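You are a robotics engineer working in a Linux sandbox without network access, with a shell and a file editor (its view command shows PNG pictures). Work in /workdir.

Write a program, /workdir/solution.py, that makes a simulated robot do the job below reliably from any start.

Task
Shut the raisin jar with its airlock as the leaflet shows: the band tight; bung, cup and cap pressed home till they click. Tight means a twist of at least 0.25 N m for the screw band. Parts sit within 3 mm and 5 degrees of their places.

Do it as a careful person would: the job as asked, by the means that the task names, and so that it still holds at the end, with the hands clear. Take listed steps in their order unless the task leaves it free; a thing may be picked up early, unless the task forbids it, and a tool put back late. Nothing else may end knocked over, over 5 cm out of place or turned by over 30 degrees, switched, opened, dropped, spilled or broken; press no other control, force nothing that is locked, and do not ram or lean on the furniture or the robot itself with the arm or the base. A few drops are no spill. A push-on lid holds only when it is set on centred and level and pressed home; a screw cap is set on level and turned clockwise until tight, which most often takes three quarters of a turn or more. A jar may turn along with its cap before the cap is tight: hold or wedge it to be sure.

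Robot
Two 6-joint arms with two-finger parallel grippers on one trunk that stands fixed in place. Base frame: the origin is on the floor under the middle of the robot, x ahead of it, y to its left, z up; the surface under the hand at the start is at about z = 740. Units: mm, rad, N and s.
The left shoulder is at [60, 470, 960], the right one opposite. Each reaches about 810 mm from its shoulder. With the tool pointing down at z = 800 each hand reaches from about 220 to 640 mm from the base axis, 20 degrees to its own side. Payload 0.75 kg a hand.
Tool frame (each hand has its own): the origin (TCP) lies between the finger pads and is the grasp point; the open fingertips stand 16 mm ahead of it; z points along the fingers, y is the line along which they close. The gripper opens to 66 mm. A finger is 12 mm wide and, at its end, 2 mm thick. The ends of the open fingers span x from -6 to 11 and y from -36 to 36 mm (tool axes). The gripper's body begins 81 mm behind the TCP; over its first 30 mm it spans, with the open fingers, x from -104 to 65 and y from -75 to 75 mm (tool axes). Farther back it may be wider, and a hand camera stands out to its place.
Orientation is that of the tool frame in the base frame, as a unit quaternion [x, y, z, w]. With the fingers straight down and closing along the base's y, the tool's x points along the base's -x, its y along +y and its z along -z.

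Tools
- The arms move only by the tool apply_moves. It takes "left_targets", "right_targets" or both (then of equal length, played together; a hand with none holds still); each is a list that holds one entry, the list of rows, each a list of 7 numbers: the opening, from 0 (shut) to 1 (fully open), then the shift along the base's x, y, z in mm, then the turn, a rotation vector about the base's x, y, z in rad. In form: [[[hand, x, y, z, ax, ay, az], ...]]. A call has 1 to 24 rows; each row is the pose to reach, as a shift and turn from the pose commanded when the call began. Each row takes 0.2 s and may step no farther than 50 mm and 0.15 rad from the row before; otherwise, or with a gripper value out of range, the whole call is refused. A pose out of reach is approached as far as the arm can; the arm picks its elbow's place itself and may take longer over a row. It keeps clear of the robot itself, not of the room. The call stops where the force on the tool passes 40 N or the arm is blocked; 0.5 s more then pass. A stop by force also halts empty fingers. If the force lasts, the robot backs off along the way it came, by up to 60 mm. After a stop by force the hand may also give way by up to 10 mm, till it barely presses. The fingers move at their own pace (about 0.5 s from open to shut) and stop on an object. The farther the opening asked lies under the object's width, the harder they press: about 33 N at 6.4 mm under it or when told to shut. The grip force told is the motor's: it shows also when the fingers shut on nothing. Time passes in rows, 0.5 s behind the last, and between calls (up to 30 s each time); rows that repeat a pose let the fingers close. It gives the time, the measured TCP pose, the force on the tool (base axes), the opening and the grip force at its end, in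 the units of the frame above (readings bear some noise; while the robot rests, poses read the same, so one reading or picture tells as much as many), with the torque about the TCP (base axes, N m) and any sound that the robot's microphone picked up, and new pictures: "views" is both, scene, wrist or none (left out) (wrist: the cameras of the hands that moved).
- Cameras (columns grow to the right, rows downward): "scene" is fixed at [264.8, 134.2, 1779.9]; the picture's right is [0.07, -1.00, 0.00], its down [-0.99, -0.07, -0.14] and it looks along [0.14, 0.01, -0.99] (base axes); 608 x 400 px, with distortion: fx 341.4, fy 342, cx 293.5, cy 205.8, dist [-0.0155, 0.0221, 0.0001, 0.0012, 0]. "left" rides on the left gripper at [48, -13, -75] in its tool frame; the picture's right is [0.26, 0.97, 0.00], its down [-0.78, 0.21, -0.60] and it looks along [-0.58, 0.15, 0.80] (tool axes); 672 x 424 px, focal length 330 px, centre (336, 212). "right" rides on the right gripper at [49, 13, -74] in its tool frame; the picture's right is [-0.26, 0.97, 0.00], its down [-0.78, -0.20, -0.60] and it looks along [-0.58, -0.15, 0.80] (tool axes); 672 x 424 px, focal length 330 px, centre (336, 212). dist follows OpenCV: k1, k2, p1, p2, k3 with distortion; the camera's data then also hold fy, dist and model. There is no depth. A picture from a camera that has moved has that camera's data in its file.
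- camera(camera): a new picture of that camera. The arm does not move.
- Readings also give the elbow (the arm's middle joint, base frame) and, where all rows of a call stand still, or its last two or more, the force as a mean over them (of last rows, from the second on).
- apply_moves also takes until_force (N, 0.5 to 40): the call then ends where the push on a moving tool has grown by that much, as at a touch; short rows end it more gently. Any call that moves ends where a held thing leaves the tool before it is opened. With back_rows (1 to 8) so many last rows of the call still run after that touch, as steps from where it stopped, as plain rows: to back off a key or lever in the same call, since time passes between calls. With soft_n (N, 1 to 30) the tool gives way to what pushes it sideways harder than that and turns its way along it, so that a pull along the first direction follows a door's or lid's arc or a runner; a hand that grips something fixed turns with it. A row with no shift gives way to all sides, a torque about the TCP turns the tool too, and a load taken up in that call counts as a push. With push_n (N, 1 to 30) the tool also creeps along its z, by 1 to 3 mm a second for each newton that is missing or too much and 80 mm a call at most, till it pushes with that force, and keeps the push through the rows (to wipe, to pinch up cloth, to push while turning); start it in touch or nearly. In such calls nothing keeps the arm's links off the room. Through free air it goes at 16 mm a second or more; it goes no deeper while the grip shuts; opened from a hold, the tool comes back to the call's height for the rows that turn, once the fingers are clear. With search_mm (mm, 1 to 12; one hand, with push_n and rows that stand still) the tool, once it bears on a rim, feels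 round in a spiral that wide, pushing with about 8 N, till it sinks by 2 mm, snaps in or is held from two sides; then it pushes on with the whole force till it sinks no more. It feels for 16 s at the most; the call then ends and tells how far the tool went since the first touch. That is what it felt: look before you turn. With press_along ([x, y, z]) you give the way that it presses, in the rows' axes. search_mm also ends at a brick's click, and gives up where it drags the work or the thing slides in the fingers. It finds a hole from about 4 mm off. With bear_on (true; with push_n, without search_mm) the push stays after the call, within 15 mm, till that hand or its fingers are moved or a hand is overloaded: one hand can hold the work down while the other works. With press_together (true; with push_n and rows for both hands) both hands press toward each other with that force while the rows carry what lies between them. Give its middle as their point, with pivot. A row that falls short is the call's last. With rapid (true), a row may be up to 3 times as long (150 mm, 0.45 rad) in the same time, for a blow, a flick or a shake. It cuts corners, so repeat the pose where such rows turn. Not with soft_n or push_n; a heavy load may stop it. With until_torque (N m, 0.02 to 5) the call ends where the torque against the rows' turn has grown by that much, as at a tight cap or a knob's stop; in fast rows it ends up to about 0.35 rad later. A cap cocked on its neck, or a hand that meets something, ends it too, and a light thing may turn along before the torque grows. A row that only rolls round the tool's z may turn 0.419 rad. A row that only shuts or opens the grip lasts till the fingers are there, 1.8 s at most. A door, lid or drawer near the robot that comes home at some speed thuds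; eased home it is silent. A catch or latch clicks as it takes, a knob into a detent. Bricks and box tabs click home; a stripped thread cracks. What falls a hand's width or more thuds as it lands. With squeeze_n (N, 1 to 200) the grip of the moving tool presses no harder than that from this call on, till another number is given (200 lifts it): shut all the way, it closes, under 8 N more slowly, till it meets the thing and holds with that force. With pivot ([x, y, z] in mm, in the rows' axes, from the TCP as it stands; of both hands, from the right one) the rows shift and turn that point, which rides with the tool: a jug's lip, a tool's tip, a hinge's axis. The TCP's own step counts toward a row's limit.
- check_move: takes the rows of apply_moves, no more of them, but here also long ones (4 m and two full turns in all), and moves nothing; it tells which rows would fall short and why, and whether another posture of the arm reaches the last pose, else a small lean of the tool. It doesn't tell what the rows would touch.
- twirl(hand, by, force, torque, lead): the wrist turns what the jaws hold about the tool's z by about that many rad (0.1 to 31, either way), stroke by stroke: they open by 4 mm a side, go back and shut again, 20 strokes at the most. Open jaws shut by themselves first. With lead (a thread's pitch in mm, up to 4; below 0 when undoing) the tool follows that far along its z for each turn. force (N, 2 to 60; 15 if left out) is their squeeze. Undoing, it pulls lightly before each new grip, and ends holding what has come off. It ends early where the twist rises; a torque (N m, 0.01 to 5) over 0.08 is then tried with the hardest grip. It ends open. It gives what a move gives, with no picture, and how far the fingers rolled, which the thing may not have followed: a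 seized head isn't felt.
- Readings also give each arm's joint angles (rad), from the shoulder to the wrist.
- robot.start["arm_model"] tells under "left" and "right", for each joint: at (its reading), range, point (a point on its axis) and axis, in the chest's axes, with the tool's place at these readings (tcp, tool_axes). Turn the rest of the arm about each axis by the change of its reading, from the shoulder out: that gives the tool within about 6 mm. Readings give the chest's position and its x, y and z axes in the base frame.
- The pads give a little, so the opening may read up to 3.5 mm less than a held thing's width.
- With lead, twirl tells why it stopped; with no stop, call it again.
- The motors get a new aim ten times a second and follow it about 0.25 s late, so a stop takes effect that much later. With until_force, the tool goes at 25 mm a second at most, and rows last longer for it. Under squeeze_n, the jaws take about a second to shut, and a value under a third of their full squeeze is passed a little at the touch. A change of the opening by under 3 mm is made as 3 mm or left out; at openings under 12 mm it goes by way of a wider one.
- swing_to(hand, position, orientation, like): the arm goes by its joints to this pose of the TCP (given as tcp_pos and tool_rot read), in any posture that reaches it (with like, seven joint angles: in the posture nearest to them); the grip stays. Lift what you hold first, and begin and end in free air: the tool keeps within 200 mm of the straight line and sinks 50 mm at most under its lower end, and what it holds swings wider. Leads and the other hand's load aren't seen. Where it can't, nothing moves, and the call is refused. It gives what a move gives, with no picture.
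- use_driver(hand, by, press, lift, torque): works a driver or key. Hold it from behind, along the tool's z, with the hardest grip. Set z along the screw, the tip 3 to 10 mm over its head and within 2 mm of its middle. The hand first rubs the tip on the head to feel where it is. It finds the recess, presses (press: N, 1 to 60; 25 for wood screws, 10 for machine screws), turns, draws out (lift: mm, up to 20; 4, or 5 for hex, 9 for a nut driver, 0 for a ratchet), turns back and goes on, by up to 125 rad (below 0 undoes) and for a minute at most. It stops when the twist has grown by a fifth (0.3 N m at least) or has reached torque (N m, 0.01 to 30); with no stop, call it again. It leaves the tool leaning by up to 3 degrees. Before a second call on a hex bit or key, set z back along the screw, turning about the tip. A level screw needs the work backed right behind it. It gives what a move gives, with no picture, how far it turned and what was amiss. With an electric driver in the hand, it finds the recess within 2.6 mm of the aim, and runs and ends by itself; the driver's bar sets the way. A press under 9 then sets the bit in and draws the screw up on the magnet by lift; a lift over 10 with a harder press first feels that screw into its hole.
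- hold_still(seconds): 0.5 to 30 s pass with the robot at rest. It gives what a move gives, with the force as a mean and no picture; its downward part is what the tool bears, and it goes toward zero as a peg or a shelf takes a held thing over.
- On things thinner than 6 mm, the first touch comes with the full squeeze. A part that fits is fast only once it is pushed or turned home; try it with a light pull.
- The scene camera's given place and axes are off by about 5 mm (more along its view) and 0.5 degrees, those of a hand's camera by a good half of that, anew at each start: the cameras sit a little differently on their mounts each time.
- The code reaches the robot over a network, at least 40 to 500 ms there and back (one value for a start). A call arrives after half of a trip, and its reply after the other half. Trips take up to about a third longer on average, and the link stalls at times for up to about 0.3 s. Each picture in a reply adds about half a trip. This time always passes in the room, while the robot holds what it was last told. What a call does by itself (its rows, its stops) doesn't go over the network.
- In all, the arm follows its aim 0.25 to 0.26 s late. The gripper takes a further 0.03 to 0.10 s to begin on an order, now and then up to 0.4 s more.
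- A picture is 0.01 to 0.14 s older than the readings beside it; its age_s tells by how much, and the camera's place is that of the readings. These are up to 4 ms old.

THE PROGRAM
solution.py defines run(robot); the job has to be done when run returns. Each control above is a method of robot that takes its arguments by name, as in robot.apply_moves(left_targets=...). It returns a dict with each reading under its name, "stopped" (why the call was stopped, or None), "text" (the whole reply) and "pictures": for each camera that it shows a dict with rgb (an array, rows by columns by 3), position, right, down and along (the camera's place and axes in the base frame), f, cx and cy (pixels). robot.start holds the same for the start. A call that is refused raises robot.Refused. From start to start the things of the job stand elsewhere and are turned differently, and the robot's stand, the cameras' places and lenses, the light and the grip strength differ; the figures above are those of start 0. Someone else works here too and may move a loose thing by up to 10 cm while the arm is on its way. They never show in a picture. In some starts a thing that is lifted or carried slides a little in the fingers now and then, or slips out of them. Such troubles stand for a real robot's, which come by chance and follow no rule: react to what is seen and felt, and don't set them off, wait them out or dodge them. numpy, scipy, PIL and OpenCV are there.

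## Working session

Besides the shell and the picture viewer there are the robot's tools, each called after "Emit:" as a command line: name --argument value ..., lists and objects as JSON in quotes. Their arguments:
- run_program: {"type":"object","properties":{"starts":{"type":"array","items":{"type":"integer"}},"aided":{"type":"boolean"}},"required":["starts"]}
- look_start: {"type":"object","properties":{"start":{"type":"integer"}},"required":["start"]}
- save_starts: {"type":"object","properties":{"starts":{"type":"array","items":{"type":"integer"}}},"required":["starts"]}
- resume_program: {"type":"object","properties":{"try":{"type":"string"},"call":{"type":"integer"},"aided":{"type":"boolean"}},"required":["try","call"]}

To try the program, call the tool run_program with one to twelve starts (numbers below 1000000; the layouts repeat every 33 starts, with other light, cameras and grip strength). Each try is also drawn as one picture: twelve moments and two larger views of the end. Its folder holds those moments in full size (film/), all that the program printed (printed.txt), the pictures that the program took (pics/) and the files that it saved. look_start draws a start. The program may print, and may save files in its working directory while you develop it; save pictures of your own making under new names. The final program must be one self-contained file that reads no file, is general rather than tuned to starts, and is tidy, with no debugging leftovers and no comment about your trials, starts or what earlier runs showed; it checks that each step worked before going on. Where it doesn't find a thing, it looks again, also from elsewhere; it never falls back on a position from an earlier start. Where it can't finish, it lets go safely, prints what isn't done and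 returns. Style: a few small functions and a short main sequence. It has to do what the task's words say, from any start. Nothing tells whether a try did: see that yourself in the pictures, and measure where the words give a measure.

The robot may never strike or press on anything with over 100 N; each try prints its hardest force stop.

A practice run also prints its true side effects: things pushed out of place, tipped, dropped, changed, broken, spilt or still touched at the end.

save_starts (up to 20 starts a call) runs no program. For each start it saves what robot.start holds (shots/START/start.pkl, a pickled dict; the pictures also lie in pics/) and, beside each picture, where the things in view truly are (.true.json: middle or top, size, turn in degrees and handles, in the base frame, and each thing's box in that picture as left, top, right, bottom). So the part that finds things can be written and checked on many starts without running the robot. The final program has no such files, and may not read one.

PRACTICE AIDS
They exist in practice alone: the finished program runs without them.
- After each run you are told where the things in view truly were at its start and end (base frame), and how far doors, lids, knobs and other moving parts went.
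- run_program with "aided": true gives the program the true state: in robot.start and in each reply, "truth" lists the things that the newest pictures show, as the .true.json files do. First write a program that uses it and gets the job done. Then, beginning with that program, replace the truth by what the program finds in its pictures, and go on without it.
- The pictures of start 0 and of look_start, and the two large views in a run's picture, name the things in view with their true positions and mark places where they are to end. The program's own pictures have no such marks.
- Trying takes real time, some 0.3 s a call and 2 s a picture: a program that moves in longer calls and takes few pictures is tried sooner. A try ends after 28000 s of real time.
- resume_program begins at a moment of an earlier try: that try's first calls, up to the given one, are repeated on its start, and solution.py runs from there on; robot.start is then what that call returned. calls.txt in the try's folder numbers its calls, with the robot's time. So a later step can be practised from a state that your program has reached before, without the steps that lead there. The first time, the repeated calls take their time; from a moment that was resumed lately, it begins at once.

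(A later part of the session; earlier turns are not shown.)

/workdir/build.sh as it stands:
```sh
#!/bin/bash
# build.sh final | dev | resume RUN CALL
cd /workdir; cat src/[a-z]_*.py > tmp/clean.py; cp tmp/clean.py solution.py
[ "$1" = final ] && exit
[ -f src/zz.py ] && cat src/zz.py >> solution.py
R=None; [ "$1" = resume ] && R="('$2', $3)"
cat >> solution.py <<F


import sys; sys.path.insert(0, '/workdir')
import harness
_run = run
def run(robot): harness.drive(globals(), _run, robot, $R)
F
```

```bash
cd /workdir && cat src/i_grasp.py
```

```text
Grip = namedtuple('Grip', 'height width opening release squeeze point floor', defaults=(0, 0, 0, 0, (2, 0, 14), None))
GRIPS = {'jar': Grip(111, 53.3, 66, 66, 200), 'weight': Grip(16, 14.6, 40, 24, 20), 'seal': Grip(4.5, 7.6, 24, 15, 15, (2, -22.5, 14)),
         'disc': Grip(15, 24.9, 46, 40, 20), 'band': Grip(10, 60.2, 66, 66, 200, (0, 0, 14)), 'bung': Grip(16, 22.5, 46, 40, 10),
         'cup': Grip(48, 30, 54, 46, 15, (2, 0, 9), -16), 'bell': Grip(24, 18.5, 40, 26, 15), 'cap': Grip(6, 37, 60, 54, 15),
         'block': Grip(13, 47.5, 66, 60, 20)}
BY_RIM = {**GRIPS, 'weight': Grip(5.5, 40.8, 60, 60, 20), 'seal': GRIPS['seal']._replace(width=5.3), 'disc': Grip(7.6, 53, 66, 66, 20),
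          'bell': GRIPS['bell']._replace(height=15)}
BY_MOUTH, BY_STEM = GRIPS['cup']._replace(height=66), Grip(10, 10, 26, 26, 15, (2.6, 0, 11), -16)
Grasp = namedtuple('Grasp', 'hand grip rot held')
SPINS = np.radians(np.arange(0, 360, 15))


def shape_of(bench, name):
    return jar_shape(bench.mounted) if name == 'jar' else part_shape(name)


def grip_point(hand, grip):
    return grip.point * np.array([1, -hand.mirror, 1])


def grip_at(hand, grip, pose, R, up=UP):
    """Where the TCP has to be to grip a part so. Leaning fingers reach farther round a standing part; by a lying one they stay off the table."""
    p = pose.pos + grip.height * pose.axis - R @ grip_point(hand, grip)
    if grip.floor is None:
        lean = R[:, 2] - (R[:, 2] @ pose.axis) * pose.axis
        return p + 7 * lean + 4.5 * np.linalg.norm(lean) * pose.axis
    tips = np.array([(x, y * (grip.opening / 2 + 2.6), 16) for x in (-2.2, 7.5) for y in (-1, 1)]) @ R.T + p
    return p + up * max(0, grip.floor + 3 - ((tips - pose.pos) @ up).min())


def squared(hand, grip, pose):
    """The pose, in the tool's frame, that a part takes when the fingers shut on it."""
    gripped, axis = pose.pos + grip.height * pose.axis, unit(pose.axis * [1, 0, 1])
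    gripped[1] = grip_point(hand, grip)[1]
    return Pose(gripped - grip.height * axis, axis)


def hover_at(hand, grip, pose, R):
    """Where the TCP has to be for the camera to have a good view of a part."""
    return pose.pos + (grip.height - 5) * pose.axis - R @ (grip_point(hand, grip) + [-8, 0, 52])


def tool_turns(name, pose):
    """The grips and turns of the tool that could take a part: (how awkward, grip, turn)."""
    tilts = np.radians([0, 8, 16, 24, 32, 39, 45, 50, 55, -8, -16, -24])
    if fallen(name, pose):
        grip = BY_RIM[name]._replace(release=BY_RIM[name].opening, floor=TABLE - pose.pos[2])
        spins = SPINS if pose.axis[2] < -.95 else heading_of(pose.axis) + np.array([0, np.pi])
        return [(abs(tilt), grip, tool_rot(spin, tilt)) for tilt in (*tilts, -.55, -.68) for spin in spins]
    if name != 'cup':
        return [(6 * abs(tilt) * (1 + (tilt < 0)), GRIPS[name], tool_rot(spin, tilt)) for tilt in tilts for spin in SPINS]
    heading, turns = heading_of(pose.axis), []
    for R in (tool_rot(heading + flip + skew, tilt) for tilt in tilts for flip in (0, np.pi) for skew in (0, -.26, .26)):
        lean, skew = R[:, 2] @ pose.axis, R[:, 1] @ pose.axis
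        for roll in np.arange(-6, 7) * .15:
            awkward, rolled = 4 * abs(lean) + 5 * max(0, lean) + 4 * abs(roll) + 10 * abs(skew), turn(roll * pose.axis) @ R
            if abs(roll) < .5:
                turns += [(awkward + 30 * roll ** 2 + extra, grip, rolled) for extra, grip in ((0, GRIPS['cup']), (4, BY_MOUTH))]
            if lean > -.15:
                turns.append((awkward + 6, BY_STEM, rolled))
    return turns


def failures(bench, hand, R):
    return sum(np.trace(grasp.rot.T @ R) > 2.85 for grasp in bench.tried if grasp.hand is hand)


def grasps(bench, name):
    """The ways to take a part off the table, the easiest first, and those that have failed later. The most daring plan takes it to be nearer."""
    pose, posts, queue = bench.things[name], bench.posts(name), []
    for awkward, grip, R in tool_turns(name, pose):
        for hand in bench.hands:
            if distance(hand.side, pose.pos + grip.height * pose.axis - (HAND + 10) * R[:, 2]) < 630:
                heappush(queue, (awkward + .008 * distance(hand.side, bench.things['jar'].pos), len(queue), Grasp(hand, grip, R, None)))
    while queue:
        cost, i, (hand, grip, R, held) = heappop(queue)
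        if held:
            yield Grasp(hand, grip, R, held)
            continue
        p, by = grip_at(hand, grip, pose, R), -10 * (bench.daring > 1) * rz(bearing(hand.side, pose.pos))[:, 0]
        near, failed = posts + [*by[:2], 0, 0], failures(bench, hand, R)
        cost += pose_cost(hand.side, p + by, R, grip.opening, near, least=9 if name == 'cup' and not bench.daring else 3)
        cost += sum(g.grip == grip for g in bench.tried if g.hand is hand) + (np.inf if failed > 1 and fallen(name, pose) else 2.5 * failed)
        if cost < np.inf and (cost := cost + pose_cost(hand.side, hover_at(hand, grip, pose, R) + by, R, grip.opening, near, 15) / 2) < np.inf:
            heappush(queue, (cost, i, Grasp(hand, grip, R, squared(hand, grip, Pose(R.T @ (pose.pos - p), R.T @ pose.axis)))))


def kinds(grasps):
    """The first grasp of each kind: by one hand, with one grip and one lean."""
    seen = set()
    for grasp in grasps:
        kind = grasp.hand.side, grasp.grip, *grasp.held.axis.round(1)
        if kind not in seen:
            seen.add(kind)
            yield grasp


def best_spin(hand, held, R, target, width, posts, above=30):
    """The tool's best turn about the vertical for bringing the held part to the target, or None."""
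    turns = [rz(spin) @ R for spin in SPINS]
    costs = [pose_cost(hand.side, target - R @ held.pos, R, width, posts, above) for R in turns]
    return turns[np.argmin(costs)] if min(costs) < np.inf else None


def may_lie(name, known, upset):
    """The poses in which a part may lie at its known place, if it has been upset or not."""
    tilt, heading = tilt_of(known.axis), heading_of(known.axis)
    ways = [(tilt, heading)]
    if name == 'cup':
        ways = [(tilt, heading + flip + off) for flip in (0, np.pi) for off in (-.2, 0, .2)]
    elif upset:
        ways += [(np.radians(tilt), heading) for tilt in RESTS[name] for heading in (SPINS if tilt % 180 else [0])]
    return [touching(name, centre(name, known), *way) for way in ways]


def right_way(view, name, pose):
    """The pose of the cap or the bell, whose ends look alike, but that the open one shows dark within its rim."""
    _, radius, low, high = PARTS[name].tubes[0]
    facing, turned = pose.axis @ unit(view.eye - pose.pos), Pose(pose.pos + (low + high) * pose.axis, -pose.axis, pose.quality)
    rim, inside = (view.at(view.log, view.project(ring(pose, radius - wall, high if facing > 0 else low))) for wall in (1.5, 5.5))
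    return turned if abs(facing) > .2 and (np.median(rim - inside) > .15) == (facing > 0) else pose


def sight(bench, hand, name):
    """The part's pose as the hand's camera sees it near its known place."""
    view, known, shape, wide = bench.look(hand), bench.things[name], shape_of(bench, name), name != 'cup' and PARTS[name].radius > 19
    for off, upset in ((13, 13, 6), name in bench.upset or len(bench.tried) > 2), ((22, 22, 11), False), ((16, 16, 7), bench.stirred_at(name)):
        poses = [fit(view, shape, hand.expect(guess), off, [.055 if wide else .03] * 2 + [.06]) for guess in may_lie(name, known, upset)]
        scores = [(pose.quality - .05) * len(outline(view, shape, pose)[0]) * (1 if pose.axis @ known.axis > .9 else .85) for pose in poses]
        if (pose := poses[np.argmax(scores)]).quality > .3:
            break
    if pose.quality < .22 or pose.axis @ known.axis < .9 and not shows(view, name, pose):
        bench.misses[name].append(centre(name, known))
        bench.things[name], bench.lost = known._replace(quality=1), {name} if len(bench.misses[name]) > 1 else set()
        raise Setback(f'the {name} is not where it seemed to be')
    if name in ('bell', 'cap'):
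        pose = right_way(view, name, pose)
    if pose.axis @ known.axis < .9:
        pose = hand.expect(pose, -1)
        bench.things[name] = resting(name, centre(name, pose), pose.axis)._replace(quality=2)
        raise Setback(f'the {name} lies another way')
    hand.learn(pose, known, middle(name), 10 if name == 'cup' or fallen(name, pose) else 4, .008 if wide and not fallen(name, pose) else .5)
    return pose


def check(hand, name, shape, pose, off):
    """See a thing again that was seen a moment ago."""
    pose = fit(hand.look(), shape, pose, off, .02)
    if pose.quality < .16:
        raise Setback(f'the {name} is no longer there')
    return pose


def reach_for(bench, hand, name, grip, pose, R, back):
    """Bring the open fingers round the part from so far back, and give its pose as last seen."""
    shape = shape_of(bench, name)
    for _ in range(3):
        hand.settle(grip_at(hand, grip, pose, R, hand.up) + back, R, 1.2, 2)
        pose = check(hand, name, shape, pose, 4)
        error = grip_at(hand, grip, pose, hand.rot, hand.up) - hand.pos
        if np.linalg.norm(np.cross(error, unit(back))) < 1.8:
            break
    left = hand.advance(error, 6)
    if left > 2.5 and hand.advance(left * unit(error) + 3 * hand.up, 6) > 2.5:
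        raise Setback(f'the fingers met something by the {name}')
    return check(hand, name, shape, pose, 1.5)


def holds(hand, grip):
    return abs(hand.width - grip.width) < (5.2 if grip is BY_STEM else 4)


def shut_on(hand, name, grip):
    hand.jaws(0, squeeze_n=grip.squeeze)
    if not holds(hand, grip):
        hand.jaws(grip.opening)
        raise Setback(f'the fingers missed the {name}')


def take(bench, name, grasp, pose, R, back):
    hand, grip = grasp.hand, grasp.grip
    pose = hand.local(reach_for(bench, hand, name, grip, pose, R, back))
    shut_on(hand, name, grip)
    hand.held, hand.grasp = (name, squared(hand, grip, pose)), grasp


def pick(bench, name, grasp):
    """Take hold of a part that is on the table."""
    hand, grip, known = grasp.hand, grasp.grip, bench.things[name]
    hand.jaws(grip.opening)
    over, R = raised(hand.side, *hand.told(hover_at(hand, grip, known, grasp.rot), grasp.rot), most=.16)
    travel(hand, over, R, bench.posts())
    hand.settle(over, R, 3, 1)
    bench.tried.append(grasp)
    pose = sight(bench, hand, name)
    R = between(UP, hand.up) @ grasp.rot
    if grip.floor is not None:
        R = between(between(UP, hand.up) @ known.axis, pose.axis) @ R
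    R = raised(hand.side, grip_at(hand, grip, pose, R, hand.up), R, most=.16)[1]
    take(bench, name, grasp, pose, R, hand.up * (24 if name == 'band' else 13) if grip.floor is None else -26 * R[:, 2])


def lower(hand, depth):
    """Go straight down by so much, or till the hand meets something. Gives whether it did."""
    return hand.advance(-hand.up * depth) > 0


def let_go(hand):
    hand.jaws(hand.grasp.grip.release)
    hand.held = None
    hand.shift(hand.up * 60)


def carry(bench, hand, p, R):
    """Lift the held part and take the tool to this pose."""
    name = hand.held[0]
    hand.shift(hand.up * 45)
    travel(hand, p, R, bench.posts(name))
    hand.settle(p, R, 3, 1)
    if not holds(hand, hand.grasp.grip):
        raise Setback(f'the {name} slipped out of the fingers')


def handy_places(bench, name, site):
    """Free places for a part, clear of the jar's way to its site and in easy reach from there, the handiest first."""
    places, side = table_grid((200, 640), (-400, 400), 20), min(SHOULDER, key=lambda side: distance(side, site))
    radius, way = PARTS[name].radius, np.linalg.norm(places - centre(name, bench.things[name]), axis=1)
    room, lane = bench.room(places, [name]) - radius, from_line(places, bench.things['jar'].pos, site) - radius
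    cost = way + 4 * np.maximum(distance(side, places) - 550, 0) + 10 * np.maximum(35 - room, 0) + 5 * np.maximum(115 - lane, 0)
    if fallen(name, bench.things[name]):
        cost += 10 * np.maximum(70 - room, 0) + 5 * np.maximum(400 - places[:, 0], 0)
    good = (room > 15) & (lane > 75) & (way > 50) & (distance(side, places) > 280)
    return places[good][np.argsort(cost[good])]


def landing(bench, name, grasp, places, tilt):
    """The first of the places where a part held so can be put down with this tilt: (the tool's turn, the part's position) or None."""
    lean = np.arctan2(grasp.held.axis[0], -grasp.held.axis[2])
    lean, posts = np.copysign(tilt, lean) - lean, bench.posts(name)
    held = Pose(grasp.held.pos + middle(name) * grasp.held.axis)
    for place in places[distance(grasp.hand.side, places) < 580 + 200 * abs(np.sin(lean))][:40 * (-.75 < lean < 1)]:
        pose = touching(name, place, tilt, 0)
        place = pose.pos + middle(name) * pose.axis
        R = best_spin(grasp.hand, held, tool_rot(0, lean), place, grasp.grip.release, posts)
        if R is not None:
            return R, place - middle(name) * R @ grasp.held.axis


def put_down(bench, hand, R, target):
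    """Set the held part on the table, with the tool turned so."""
    name, held = hand.held
    pose = Pose(target, R @ held.axis)
    carry(bench, hand, *hand.told(target + 25 * UP - R @ held.pos, R))
    lower(hand, 50)
    bench.things[name] = resting(name, centre(name, pose), pose.axis)._replace(quality=2)
    let_go(hand)


def slide(bench, name, grasp, place):
    """Move a thing to a place without turning it."""
    hand, way = grasp.hand, place - bench.things[name].pos
    pick(bench, name, grasp)
    for by in hand.up * 38, between(UP, hand.up) @ way, hand.up * -15:
        hand.shift(by, 8)
    lower(hand, 50)
    bench.things[name] = Pose(place)
    let_go(hand)


def hold_for(bench, name, place, holds):
    """The first of these grasps by which a thing can be slid to the place, or None."""
    return next((g for g in holds if pose_cost(g.hand.side, place - g.rot @ g.held.pos, g.rot, JAWS, bench.posts(name)) < np.inf), None)


def make_way(bench, name, site):
    """Move what keeps the hands from a part, or else plan more daringly. The block may only go a little way, and only once."""
    for other in set(bench.loose()) - {name, 'jar', 'block'}:
        if any(grasps(bench.supposing(bench.mounted, **{other: np.zeros(3)}), name)) and any(grasps(bench, other)):
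            return set_aside(bench, other, site)
    places, holds = bench.things['block'].pos + circle(38, n=8), list(kinds(grasps(bench, 'block')))
    places = [] if bench.nudged else [place for place in places[bench.room(places, ['block']) > 32] if hold_for(bench, 'block', place, holds)]
    gains = [len(list(grasps(bench.supposing(bench.mounted, block=place), name))) for place in places]
    if any(gains):
        place = places[np.argmax(gains)]
        slide(bench, 'block', hold_for(bench, 'block', place, holds), place)
        bench.nudged = True
    elif bench.daring < 2:
        bench.daring += 1
        set_aside(bench, name, site)
    else:
        bench.things[name] = bench.things[name]._replace(quality=min(1, bench.things[name].quality))
        raise Setback(f'the {name} cannot be reached')


def set_aside(bench, name, site):
    """Move a part to a handy place. One that has fallen over is turned upright, or as far that way as can be in one go."""
    places, holds, tilts = handy_places(bench, name, site), grasps(bench, name), [tilt_of(bench.things[name].axis)]
    if not any(grasps(bench, name)):
        return make_way(bench, name, site)
    if fallen(name, bench.things[name]):
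        tilts = [tilt for tilt in (0, .25, .5, .8, 1.05, 1.3, 1.42, 1.57) if tilt < tilts[0] - .8] + tilts
        holds = sorted(holds, key=lambda grasp: grasp.held.axis[0] < 0)
    for tilt in tilts:
        for grasp in kinds(holds):
            if way := landing(bench, name, grasp, places, tilt):
                pick(bench, name, grasp)
                return put_down(bench, grasp.hand, *way)
    raise Setback(f'there is no place for the {name}')
```

```bash
cd /workdir && cat src/j_steps.py
```

```text
def blocked(bench, site):
    """The parts that could not be taken in their turn if the jar stood at this site."""
    return {name for i, name in enumerate(ENTER) if name not in bench.mounted and not any(grasps(bench.supposing(list(ENTER)[:i], jar=site), name))}


def jar_site(bench):
    """Where the jar should stand, for a hand to work on it from straight above and get at every part: (place, grasp, parts in the way)."""
    jar, parts = bench.things['jar'].pos, set(bench.loose()) - {'jar'}
    places = np.vstack([jar, table_grid((260, 620), (-320, 320), 20)])
    cost, in_way, near = .012 * np.linalg.norm(places - jar, axis=1) + 3., {}, np.min([distance(s, places) for s in SHOULDER], 0)
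    cost += 100 * ((bench.room(places, PARTS) < 55) | (near > 530)) + .015 * abs(near - 480)
    for name in parts:
        at, radius = centre(name, bench.things[name]), PARTS[name].radius
        in_way[name] = (from_line(at, jar, places) < radius + 52) | (np.linalg.norm(places - at, axis=1) < radius + 66)
        lean = np.min([np.maximum(distance(s, places) - 540, distance(s, at) - 585) for s in SHOULDER], 0)
        cost += in_way[name] * (100 if name == 'block' else 2.5) + (name != 'block') * np.clip(lean / 100, 0, 2) ** 2 / 2
        in_way[name][0] = False
    cost[0] = 0 if near[0] < 555 else 100
    holds, fixed, best = list(kinds(grasps(bench, 'jar'))), {n for n in parts - {'block'} if not any(grasps(bench, n))}, (100,)
    for i in np.argsort(cost)[:40]:
        if cost[i] >= best[0]:
            break
        grasp = hold_for(bench, 'jar', places[i], holds)
        lane = {name for name in parts if in_way[name][i]}
        if (grasp or i == 0) and not lane & fixed:
            stuck = blocked(bench, places[i]) - lane
            best = min(best, (cost[i] + 2.5 * len(stuck) + 15 * len(stuck & fixed), i, grasp, sorted(lane | stuck - fixed)))
    if len(best) == 1:
        raise Setback('the jar cannot be brought into reach')
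    return places[best[1]], best[2] if best[1] else None, best[3]


def bring_jar(bench):
    """Move the jar and the parts round it, as far as need be."""
    site, grasp, in_way = jar_site(bench)
    if in_way:
        set_aside(bench, in_way[0], site)
    elif grasp:
        slide(bench, 'jar', grasp, site)
    else:
        bench.site = site


AT_FIRST = [((14, 14, 7), .04), ((22, 22, 14), .05)]


def see_held(hand, view, slack):
    """The held part's pose. It can slide and turn between the fingers, by about `slack` mm or more."""
    name, held = hand.held
    bounds = [((s, .25 * s + .6, s), (.02 + .005 * s, .015 + .014 * s, .025)) for s in (1, 4, 9) if s >= slack]
    pose = fit_wider(view, part_shape(name), hand.world(held), bounds, max(.3, .8 * held.quality), hand.rot)
    if pose.quality < .13:
        raise Setback(f'the {name} has shifted in the fingers')
    hand.held, view.solids = (name, hand.local(pose)), [(PARTS[name].tubes, pose)]
    return pose


def see_jar(view, mounted, guess, bounds=AT_FIRST):
    """The jar's pose. Its glass shows so faintly that the weight is the better guide, as long as that is all there is on it."""
    if mounted != ['weight']:
        return fit_wider(view, jar_shape(mounted), guess, bounds, .3)
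    weight = fit_wider(view, part_shape('weight'), moved_up(guess, PARTS['weight'].seat), bounds, .3)
    return fit(view, jar_shape(mounted), moved_up(weight, -PARTS['weight'].seat), 1.5, .015)._replace(quality=weight.quality)


def see_both(bench, hand, jar, first=False):
    """The held part and the jar by it, from one picture."""
    view, bounds = hand.look(), [((8, 8, 6), .02) if 'seal' in bench.mounted else ((12, 12, 9), .03)]
    pose, jar = see_held(hand, view, 4 if first else 1), see_jar(view, bench.mounted, jar, AT_FIRST if first else bounds)
    if jar.quality < (.19 if first else .14):
        raise Setback('the jar is not where it was')
    return pose, jar


def beside(bench, hand, R):
    """Hold the part beside the jar's mouth, in line with its axis, and see where the jar stands."""
    name, top, jar = hand.held[0], top_of(bench.mounted), bench.things['jar']
    for look, clear in enumerate((28, 14, 14)):
        held = hand.held[1]
        R = between(R @ held.axis, jar.axis) @ R
        asides = [-30 * unit(R[:, 2] * [1, 1, 0])] if name == 'cup' else [R[:, 1] * (aside * hand.mirror + held.pos[1]) for aside in (52, -52)]
        target = max(jar.pos + (top + clear) * jar.axis + asides, key=lambda target: min(.42, ik(hand.side, target - R @ held.pos, R)[2]))
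        if look:
            hand.settle(target - R @ held.pos, R, 2, 1)
        else:
            p, R = hand.told(target - R @ held.pos, R)
            carry(bench, hand, p, R)
            jar = hand.expect(jar)
        pose, jar = see_both(bench, hand, jar, not look)
        hand.learn(jar, bench.things['jar'], 115, 5, .008)
        if np.linalg.norm(np.cross(pose.axis, jar.axis)) < .022:
            break
    return jar, R


ENTER = dict(weight=92, seal=112, disc=115, band=112, bung=127, cup=132, bell=189, cap=200)
PLAY = dict(weight=12, seal=16, disc=12, band=9, bung=5, cup=6, bell=8, cap=4)


def insert(bench, hand, R):
    """Bring the held part over the jar, line it up by sight and lower it into its seat."""
    name, above = hand.held[0], top_of(bench.mounted) + 8
    for each in bench.hands:
        each.clicked = False
    jar, R = beside(bench, hand, R)
    for attempt in range(12):
        aside = rz(2.4 * attempt)[:, 0] * .55 * max(0, attempt - 1) ** .5
        for look in range(4):
            R = between(R @ hand.held[1].axis, jar.axis) @ R
            hand.settle(jar.pos + above * jar.axis + aside - R @ hand.held[1].pos, R, .7, 3)
            pose, jar = see_both(bench, hand, jar)
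            error = jar.pos + ENTER[name] * jar.axis + aside - pose.pos
            if np.linalg.norm(np.cross(error, jar.axis)) < 1:
                break
        hand.advance(error - jar.axis * (name != 'bell') * 7)
        if hand.clicked:
            return
        pose, jar = see_both(bench, hand, jar)
        if (pose.pos - jar.pos) @ jar.axis - ENTER[name] < PLAY[name] and off_axis(pose, jar) < 7:
            return
        hand.shift(hand.up * 25)
    raise Setback(f'the {name} does not go in')


def press(hand, forces):
    """Push straight down, harder each time, till something snaps in."""
    (p, R), start, before = hand.aim, hand.pos, hand.clicked
    for force in forces:
        here = p + hand.up * ((hand.pos - start) @ hand.up)
        hand.follow([hand.pressing(here, R, -force * hand.up)], step=2.5)
        if hand.clicked and not before:
            break
    hand.follow([(p + hand.up * ((hand.pos - start) @ hand.up + 7), R)], step=5)


def way_to_jar(bench, name):
    """A grasp by which a part can be taken and stood upright on the jar, and the tool's turn there; or None."""
    seat, posts = bench.things['jar'].pos + UP * (ENTER[name] + 15 * (name == 'weight')), bench.posts('jar')
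    for grasp in kinds(grasp for grasp in grasps(bench, name) if failures(bench, grasp.hand, grasp.rot) < 2):
        if grasp.grip is not BY_STEM and grasp.held.axis[0] > dict(seal=-.45, cup=.82, bell=-.3, cap=-.3).get(name, -.55):
            upright, far = between(grasp.rot @ grasp.held.axis, UP) @ grasp.rot, seat + 12 * rz(bearing(grasp.hand.side, seat))[:, 0]
            R = best_spin(grasp.hand, grasp.held, upright, far, grasp.grip.release, posts + [*(far - seat)[:2], 0, 0], 50)
            if R is not None:
                return grasp, R


def put_on(bench, hand, R):
    name = hand.held[0]
    insert(bench, hand, R)
    if name == 'band':
        press(hand, (10,))
    let_go(hand)
    bench.mounted.append(name)


def mount(bench, name):
    """Take a part from the table and put it in its place on the jar."""
    way = not fallen(name, bench.things[name]) and way_to_jar(bench, name)
    if not way:
        return set_aside(bench, name, bench.things['jar'].pos)
    pick(bench, name, way[0])
    put_on(bench, way[0].hand, way[1])


def look_down(bench, name, roll=0.):
    """See the jar's topmost part from straight above, the fingers open: the part's pose and the tool's turn."""
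    hand, part, known = bench.screwer, PARTS[name], bench.things['jar']
    over, R = raised(hand.side, *hand.told(known.pos + (top_of(bench.mounted) + 46) * UP, tool_rot(bearing(hand.side, known.pos)) @ rz(roll)))
    hand.jaws(JAWS)
    if np.linalg.norm(hand.pos - over) > 60:
        travel(hand, over, R, bench.posts())
    hand.follow(sweep(hand.side, hand.aim, (over + UP * 15, R)))
    hand.settle(over, R, 3, 1)
    view, jar, bounds = bench.look(hand), hand.expect(known), [((14, 14, 7), .06), ((12, 12, 5), .16), ((22, 22, 10), .05)]
    if name in ('weight', 'cup', 'bell', 'cap'):
        jar, bounds = see_jar(view, bench.mounted, jar), [(2, .02), (5, .08)]
    pose = fit_wider(view, part_shape(name), Pose(jar.pos + part.seat * jar.axis, jar.axis), bounds, .44 if name in ('seal', 'disc', 'cap') else .33)
    if pose.quality < .2 or not shows(view, name, pose):
        bench.doubt(name)
        raise Setback(f'the {name} is not to be seen on the jar')
    bench.things['jar'] = Pose(centre(name, hand.expect(pose, -1)))
    return pose, R


def see_seated(bench, name):
    """Make sure that a part which only has to lie in its place does so."""
    look_down(bench, name)
    return True


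def reseat(bench, name, pose, R):
    """Lift a part that lies askew on the jar by its high side, and put it in again."""
    hand, grip = bench.screwer, GRIPS[name]
    pose, R = look_down(bench, name, max(np.linspace(-2.6, 2.6, 14), key=lambda roll: hand.mirror * (R @ rz(roll))[:, 1] @ (pose.axis - hand.up)))
    hand.jaws(grip.opening)
    take(bench, name, Grasp(hand, grip, R, None), pose, R, 20 * hand.up)
    bench.mounted.remove(name)
    put_on(bench, hand, R)


def on_the_rim(hand, seal, known):
    """Whether the seal lies so far off the jar's mouth that the open fingers would not go round both."""
    view = hand.look()
    view.solids = [(PARTS['seal'].tubes, seal)]
    guesses = hand.expect(known), Pose(seal.pos - PARTS['seal'].seat * hand.up, hand.up)
    jar = max((see_jar(view, ['weight'], guess) for guess in guesses), key=lambda jar: jar.quality)
    return jar.quality > .22 and off_axis(seal, jar) > 7.5


def true_up(bench, name):
    """Centre the seal or the disc by shutting the fingers round it and the jar's neck, which is as wide, from two sides."""
    hand, known = bench.screwer, bench.things['jar']
    pose, R = look_down(bench, name)
    for _ in range(0 if name == 'seal' and on_the_rim(hand, pose, known) else 2):
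        reach_for(bench, hand, name, Grip(110 - PARTS[name].seat, point=(0, 0, 14)), pose, R, 26 * hand.up)
        for roll in (0, 1.57):
            hand.follow([(hand.aim[0], R @ rz(roll))])
            hand.jaws(0, squeeze_n=12)
            hand.jaws(JAWS)
        hand.shift(hand.up * 45)
        pose, R = look_down(bench, name)
        if np.linalg.norm(np.cross(pose.axis, hand.up)) < .045:
            return True
    reseat(bench, name, pose, R)


def stroke(hand):
    """Turn the gripped band clockwise, pressing the jar on the table: how far it went, and whether it is tight."""
    (p, R), start = hand.aim, hand.pos
    p1, R1 = hand.pressing(p, R, -21 * hand.up)
    hand.follow([(p1, R1)], step=3)
    for turned in np.arange(1, 10) * .6:
        hand.follow([(p1 - hand.up * .6 * turned, R1 @ rz(turned))])
        sunk, twist = (start - hand.pos) @ hand.up, hand.twist
        if twist > .42 or sunk > 10:
            break
    hand.follow([(p + hand.up * (7 - sunk), R @ rz(turned - .03))], step=5)
    return turned, twist > .42 and sunk < 13


def screw(bench, name):
    """Turn the band till it is tight, and still is when gripped anew."""
    hand = bench.screwer
    for attempt in range(14):
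        band, R = look_down(bench, name, -2.7 + .1 * (attempt % 3))
        hand.learn(band, bench.things['jar'], 0, 1000, .008)
        reach_for(bench, hand, name, GRIPS[name]._replace(height=12), band, between(-R[:, 2], hand.up) @ R, 24 * hand.up)
        shut_on(hand, name, GRIPS[name])
        turned, tight = stroke(hand)
        hand.jaws(JAWS)
        hand.shift(hand.up * 55)
        if tight and turned < 1:
            return True
    raise Setback('the band does not get tight')


def press_home(bench, name):
    """Press the topmost part down with the fingertips till it clicks."""
    hand, top = bench.screwer, PARTS[name].tubes[-1][3]
    pose, R = look_down(bench, name)
    hand.jaws(dict(bung=14, cup=16, cap=18)[name], squeeze_n=200)
    reach_for(bench, hand, name, Grip(top + 4, point=(2.6, 0, 16)), pose, R, 6 * hand.up)
    if not (lower(hand, 19) or bench.clicked):
        bench.doubt(name)
        raise Setback(f'the {name} is not to be felt on the jar')
    press(hand, (8, 13, 18) if bench.clicked else (8, 13, 18, 22, 26, 29, 32))
    hand.shift(hand.up * 40)
    if not bench.clicked:
        raise Setback(f'the {name} does not click')
    return True


def look_around(bench, names):
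    """Look for things with the hands' cameras, from two places each."""
    for hand in bench.hands:
        for x, heading in ((300, .5), (470, 1.4)):
            travel(hand, np.array([x, -230. * hand.mirror, 1010]), tool_rot(heading * hand.mirror), bench.posts())
            for width in 0, JAWS:
                hand.jaws(width)
                view = bench.look(hand)
                for name in names:
                    known, pose = bench.things[name], bench.seek(view, name, .7)
                    if pose.quality > known.quality:
                        bench.things[name] = known._replace(quality=pose.quality) if known.quality > .25 and apart(name, known, pose) < 40 else pose
        bench.park()
    bench.lost = set()


def found(bench, name):
    if lost := bench.lost | ({name} if bench.things[name].quality < .25 else set()):
        look_around(bench, lost)
    return bench.things[name].quality > .17 / (1 + bench.doubted.count(name))


def clear_away(bench):
    """Put back what a setback has left in a hand, and take the hands out of the way."""
    for hand in bench.hands:
        if hand.held and not holds(hand, hand.grasp.grip):
            name, held = hand.held
            hand.held, bench.things[name] = None, resting(name, centre(name, hand.expect(hand.world(held), -1)), UP)
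            bench.upset.add(name)
            if name != 'jar' and np.linalg.norm(centre(name, bench.things[name]) - bench.things['jar'].pos) < 35:
                bench.mounted.append(name)
        elif hand.held and hand.held[0] in ('jar', 'block'):
            lower(hand, 50)
            let_go(hand)
        elif hand.held:
            put_down(bench, hand, hand.grasp.rot, bench.things[hand.held[0]].pos)
        if not hand.opening:
            hand.jaws(hand.width + 10)
        if hand.pos[2] < TABLE + 50:
            hand.shift(-30 * hand.rot[:, 2])
    bench.park()
    return True


def get_ready(bench):
    """Check the hands' cameras, take the arms out of the scene camera's way, and find the things."""
    eye = np.array(bench.robot.start['pictures']['scene']['position'])
    for hand in bench.hands:
        for roll in (0, .4, -.4):
            hand.swing(hand.rest[0], hand.rest[1] @ rz(roll))
            if hand.calibrate():
                break
        rests = [hand.aside(*way) for way in ((.35, 256), (.75, 256), (1.15, 256), (1.55, 256), (1.2, 560), (1.55, 560), (1.9, 440))]
        hand.rest = rests[np.argmin([hiding(hand.side, *rest, eye) + .004 * i for i, rest in enumerate(rests)])]
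    bench.park()
    bench.survey()
    if unsure := [name for name in PARTS if bench.things[name].quality < (.25 if name in ('jar', 'band') else .48)]:
        look_around(bench, unsure)
    return True


FINISH = dict(weight=see_seated, seal=true_up, disc=true_up, band=screw, bung=press_home, cup=press_home, bell=see_seated, cap=press_home)


def work_on(bench, name):
    """Look at the table and do the next thing that this part needs. True when it is on the jar and fast."""
    clear_away(bench)
    bench.survey()
    if not found(bench, 'jar'):
        raise Setback('the jar is not to be found')
    if name in bench.mounted:
        return FINISH[name](bench, name)
    if 'band' not in bench.mounted and (bench.site is None or np.linalg.norm(bench.site - bench.things['jar'].pos) > 30):
        bring_jar(bench)
    elif found(bench, name):
        mount(bench, name)
    else:
        bench.mounted.append(name)
        raise Setback(f'the {name} is not on the table')
    bench.tried, bench.daring = [], 0


def persist(step, bench, *names):
    """Repeat a step till it is done, or has gone wrong too often."""
    setbacks = 0
    for _ in range(24):
        try:
            if step(bench, *names):
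                return True
        except (Setback, bench.robot.Refused) as why:
            print(why)
            setbacks += 1
            if setbacks > 7:
                break
    return False


def run(robot):
    bench, undone = Bench(robot), list(FINISH)
    persist(get_ready, bench)
    while undone and persist(work_on, bench, undone[0]):
        undone.pop(0)
    persist(clear_away, bench)
    if undone:
        print('Not done:', ', '.join(undone))
```

```bash
cd /workdir && ./build.sh final && python3 -m pyflakes solution.py 2>&1 | head; python3 -c "import ast;ast.parse(open('solution.py').read());print('ok')"; grep -n "#\|open(\|import " solution.py | head -20; md5sum solution.py
```

```text
python3.13: No module named pyflakes
ok
1:from collections import namedtuple
2:from copy import copy
3:from functools import cached_property
4:from heapq import heappop, heappush
6:import cv2
7:import numpy as np
8:from scipy.linalg import block_diag
9:from scipy.spatial import cKDTree
10:from scipy.spatial.transform import Rotation as Rot
d58ae8ce4f3b473fb2e89067946623a9  solution.py
```

Emit:
run_program --starts '[1016,1017,1018,1019,1020,1022,1023,1024,1025,1026,1027,1028]' --aided false

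```text
start 1016: the program ran to its end; ended at 1043 s after 658 calls; force stops 0; side effects: none; picture: runs/048_start1016/film.png
truly, at the start (base frame, mm): raisin jar middle [513.0, 140.0, 799.0], turned 93.0 degrees; stoneware weight middle [318.0, 183.0, 752.0], turned 69.0 degrees; jar seal middle [370.0, 4.0, 745.0], turned 80.0 degrees; lid disc middle [343.0, 286.0, 750.0], turned 93.0 degrees; airlock bell middle [563.0, -12.0, 755.0], turned -28.0 degrees; screw band middle [514.0, 247.0, 750.0], turned 105.0 degrees; bored bung middle [274.0, -31.0, 749.0], turned -28.0 degrees; airlock cup middle [633.0, 25.0, 756.0], turned -143.0 degrees; vent cap middle [312.0, -108.0, 746.0], turned 95.0 degrees; airlock block middle [540.0, -70.0, 750.0], turned -90.0 degrees; dried starter pack middle [335.0, 375.0, 748.0], turned -4.0 degrees; salt pack middle [445.0, 375.0, 748.0], turned 5.0 degrees; malt tin middle [545.0, 380.0, 748.0], turned -90.0 degrees
truly, at the end (base frame, mm): raisin jar middle [408.0, 203.0, 799.0], turned 20.0 degrees; lid disc middle [408.0, 203.0, 866.0], turned -98.0 degrees; screw band middle [408.0, 203.0, 857.0], turned -94.0 degrees; bored bung middle [408.0, 203.0, 876.0], turned -42.0 degrees; airlock cup middle [408.0, 203.0, 909.0], turned -140.0 degrees; vent cap middle [408.0, 203.0, 944.0], turned 139.0 degrees; brown mailer right front ear middle [320.0, 558.0, 741.0], turned to -0.0 degrees (shut 90.0, open 0.0); brown mailer right outer wall middle [401.0, 546.0, 741.0], turned to -0.0 degrees (shut 90.0, open 0.0); brown mailer right wall top middle [401.0, 512.0, 741.0], turned to -0.0 degrees (shut 90.0, open 0.0); brown mailer front wall middle [319.0, 670.0, 741.0], turned to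 0.0 degrees (shut 90.0, open 0.0); brown mailer right inner wall middle [401.0, 479.0, 741.0], turned to -0.0 degrees (shut 90.0, open 0.0); brown mailer middle [401.0, 670.0, 741.0], turned -90.0 degrees; mill deck middle [490.0, -493.0, 758.0], turned -90.0 degrees; dried starter pack middle [335.0, 375.0, 748.0], turned -4.0 degrees; brown mailer right back ear middle [482.0, 558.0, 741.0], turned to 0.0 degrees (shut 90.0, open 0.0); brown mailer back wall middle [483.0, 670.0, 741.0], turned to -0.0 degrees (shut 90.0, open 0.0)
truly, parts that move: brown mailer right front ear turns from 90 (shut) to 0 (open) degrees: -0 at the start, -0 to -0 on the way, -0 at the end; brown mailer right outer wall turns from 90 (shut) to 0 (open) degrees: -0 at the start, -0 to -0 on the way, -0 at the end; brown mailer right wall top turns from 90 (shut) to 0 (open) degrees: -0 at the start, -0 to -0 on the way, -0 at the end; brown mailer front wall turns from 90 (shut) to 0 (open) degrees: 0 at the start, 0 to 0 on the way, 0 at the end; brown mailer right inner wall turns from 90 (shut) to 0 (open) degrees: -0 at the start, -0 to -0 on the way, -0 at the end; brown mailer right back ear turns from 90 (shut) to 0 (open) degrees: 0 at the start, 0 to 0 on the way, 0 at the end; brown mailer right lid wing turns from 90 (shut) to 0 (open) degrees: 0 at the start, 0 to 0 on the way, 0 at the end; brown mailer back wall turns from 90 (shut) to 0 (open) degrees: -0 at the start, -0 to -0 on the way, -0 at the end

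start 1017: the program ran to its end; ended at 1120 s after 656 calls; force stops 0; side effects: none; picture: runs/048_start1017/film.png
truly, at the start (base frame, mm): raisin jar middle [518.0, 58.0, 799.0], turned -21.0 degrees; stoneware weight middle [346.0, -59.0, 752.0], turned 168.0 degrees; jar seal middle [397.0, 145.0, 745.0], turned -170.0 degrees; lid disc middle [547.0, 184.0, 750.0], turned 30.0 degrees; airlock bell middle [276.0, 72.0, 755.0], turned 13.0 degrees; screw band middle [437.0, -130.0, 750.0], turned -46.0 degrees; bored bung middle [420.0, -33.0, 749.0], turned -98.0 degrees; airlock cup middle [363.0, 24.0, 756.0], turned 174.0 degrees; vent cap middle [265.0, -131.0, 746.0], turned 12.0 degrees; dried starter pack middle [335.0, 325.0, 748.0], turned -4.0 degrees; salt pack middle [445.0, 325.0, 748.0], turned 5.0 degrees; airlock block middle [540.0, -120.0, 750.0], turned -90.0 degrees; malt tin middle [545.0, 330.0, 748.0], turned -90.0 degrees; brown mailer right inner wall middle [401.0, 429.0, 741.0], turned to -0.0 degrees (shut 90.0, open 0.0); brown mailer right wall top middle [401.0, 462.0, 741.0], turned to -0.0 degrees (shut 90.0, open 0.0); brown mailer right outer wall middle [401.0, 496.0, 741.0], turned to -0.0 degrees (shut 90.0, open 0.0)
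truly, at the end (base frame, mm): raisin jar middle [394.0, 155.0, 799.0], turned -46.0 degrees; lid disc middle [394.0, 156.0, 866.0], turned 65.0 degrees; screw band middle [394.0, 155.0, 857.0], turned -152.0 degrees; bored bung middle [394.0, 156.0, 876.0], turned -80.0 degrees; airlock cup middle [394.0, 156.0, 909.0], turned -162.0 degrees; vent cap middle [394.0, 156.0, 944.0], turned 71.0 degrees; brown mailer right front ear middle [320.0, 508.0, 741.0], turned to -0.0 degrees (shut 90.0, open 0.0); brown mailer front wall middle [319.0, 620.0, 741.0], turned to 0.0 degrees (shut 90.0, open 0.0); brown mailer right outer wall middle [401.0, 496.0, 741.0], turned to -0.0 degrees (shut 90.0, open 0.0); brown mailer middle [401.0, 620.0, 741.0], turned -90.0 degrees; brown mailer right wall top middle [401.0, 462.0, 741.0], turned to -0.0 degrees (shut 90.0, open 0.0); brown mailer right inner wall middle [401.0, 429.0, 741.0], turned to -0.0 degrees (shut 90.0, open 0.0); mill deck middle [490.0, -543.0, 758.0], turned -90.0 degrees; brown mailer left front ear middle [320.0, 732.0, 741.0], turned to -0.0 degrees (shut 90.0, open 0.0); brown mailer right back ear middle [482.0, 508.0, 741.0], turned to 0.0 degrees (shut 90.0, open 0.0); brown mailer back wall middle [483.0, 620.0, 741.0], turned to -0.0 degrees (shut 90.0, open 0.0)
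truly, parts that move: brown mailer right inner wall turns from 90 (shut) to 0 (open) degrees: -0 at the start, -0 to -0 on the way, -0 at the end; brown mailer right wall top turns from 90 (shut) to 0 (open) degrees: -0 at the start, -0 to -0 on the way, -0 at the end; brown mailer right outer wall turns from 90 (shut) to 0 (open) degrees: -0 at the start, -0 to -0 on the way, -0 at the end; brown mailer right front ear turns from 90 (shut) to 0 (open) degrees: -0 at the start, -0 to -0 on the way, -0 at the end; brown mailer front wall turns from 90 (shut) to 0 (open) degrees: 0 at the start, 0 to 0 on the way, 0 at the end; brown mailer left front ear turns from 90 (shut) to 0 (open) degrees: -0 at the start, -0 to -0 on the way, -0 at the end; brown mailer right back ear turns from 90 (shut) to 0 (open) degrees: 0 at the start, 0 to 0 on the way, 0 at the end; brown mailer right lid wing turns from 90 (shut) to 0 (open) degrees: 0 at the start, 0 to 0 on the way, 0 at the end

start 1018: the program ran to its end; ended at 1688 s after 883 calls; force stops 0; side effects: none; picture: runs/048_start1018/film.png
truly, at the start (base frame, mm): raisin jar middle [466.0, -51.0, 799.0], turned -153.0 degrees; stoneware weight middle [320.0, 147.0, 752.0], turned -91.0 degrees; jar seal middle [289.0, -30.0, 745.0], turned 8.0 degrees; lid disc middle [545.0, 67.0, 750.0], turned 57.0 degrees; airlock bell middle [642.0, 88.0, 755.0], turned 72.0 degrees; screw band middle [309.0, -162.0, 750.0], turned -111.0 degrees; bored bung middle [446.0, 99.0, 749.0], turned -110.0 degrees; airlock cup middle [358.0, 18.0, 756.0], turned 92.0 degrees; vent cap middle [413.0, -207.0, 746.0], turned 25.0 degrees; dried starter pack middle [335.0, 275.0, 748.0], turned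 -4.0 degrees; salt pack middle [445.0, 275.0, 748.0], turned 5.0 degrees; malt tin middle [545.0, 280.0, 748.0], turned -90.0 degrees; brown mailer right inner wall middle [401.0, 379.0, 741.0], turned to -0.0 degrees (shut 90.0, open 0.0); brown mailer right wall top middle [401.0, 412.0, 741.0], turned to -0.0 degrees (shut 90.0, open 0.0); brown mailer right outer wall middle [401.0, 446.0, 741.0], turned to -0.0 degrees (shut 90.0, open 0.0); brown mailer right front ear middle [320.0, 458.0, 741.0], turned to -0.0 degrees (shut 90.0, open 0.0)
truly, at the end (base frame, mm): raisin jar middle [341.0, 46.0, 799.0], turned 82.0 degrees; lid disc middle [342.0, 46.0, 866.0], turned -85.0 degrees; screw band middle [341.0, 46.0, 857.0], turned -60.0 degrees; bored bung middle [342.0, 46.0, 876.0], turned -60.0 degrees; airlock cup middle [342.0, 46.0, 909.0], turned -156.0 degrees; vent cap middle [342.0, 46.0, 944.0], turned 24.0 degrees; brown mailer front wall middle [319.0, 570.0, 741.0], turned to 0.0 degrees (shut 90.0, open 0.0); brown mailer middle [401.0, 570.0, 741.0], turned -90.0 degrees; brown mailer right front ear middle [320.0, 458.0, 741.0], turned to -0.0 degrees (shut 90.0, open 0.0); brown mailer right outer wall middle [401.0, 446.0, 741.0], turned to -0.0 degrees (shut 90.0, open 0.0); mill deck middle [490.0, -593.0, 758.0], turned -90.0 degrees; brown mailer right wall top middle [401.0, 412.0, 741.0], turned to -0.0 degrees (shut 90.0, open 0.0); brown mailer back wall middle [483.0, 570.0, 741.0], turned to -0.0 degrees (shut 90.0, open 0.0); brown mailer right inner wall middle [401.0, 379.0, 741.0], turned to -0.0 degrees (shut 90.0, open 0.0); brown mailer right back ear middle [482.0, 458.0, 741.0], turned to 0.0 degrees (shut 90.0, open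 0.0); brown mailer lid middle [563.0, 570.0, 741.0], turned to -0.0 degrees (shut 90.0, open 0.0)
truly, parts that move: brown mailer right inner wall turns from 90 (shut) to 0 (open) degrees: -0 at the start, -0 to -0 on the way, -0 at the end; brown mailer right wall top turns from 90 (shut) to 0 (open) degrees: -0 at the start, -0 to -0 on the way, -0 at the end; brown mailer right outer wall turns from 90 (shut) to 0 (open) degrees: -0 at the start, -0 to -0 on the way, -0 at the end; brown mailer right front ear turns from 90 (shut) to 0 (open) degrees: -0 at the start, -0 to -0 on the way, -0 at the end; brown mailer front wall turns from 90 (shut) to 0 (open) degrees: 0 at the start, 0 to 0 on the way, 0 at the end; brown mailer back wall turns from 90 (shut) to 0 (open) degrees: -0 at the start, -0 to -0 on the way, -0 at the end; brown mailer left front ear turns from 90 (shut) to 0 (open) degrees: -0 at the start, -0 to -0 on the way, -0 at the end; brown mailer left outer wall turns from 90 (shut) to 0 (open) degrees: -0 at the start, -0 to -0 on the way, -0 at the end
stopped in row 6 (left hand): the held thing left the tool

start 1019: the program ran to its end; ended at 617 s after 229 calls; force stops 0; side effects: none; picture: runs/048_start1019/film.png
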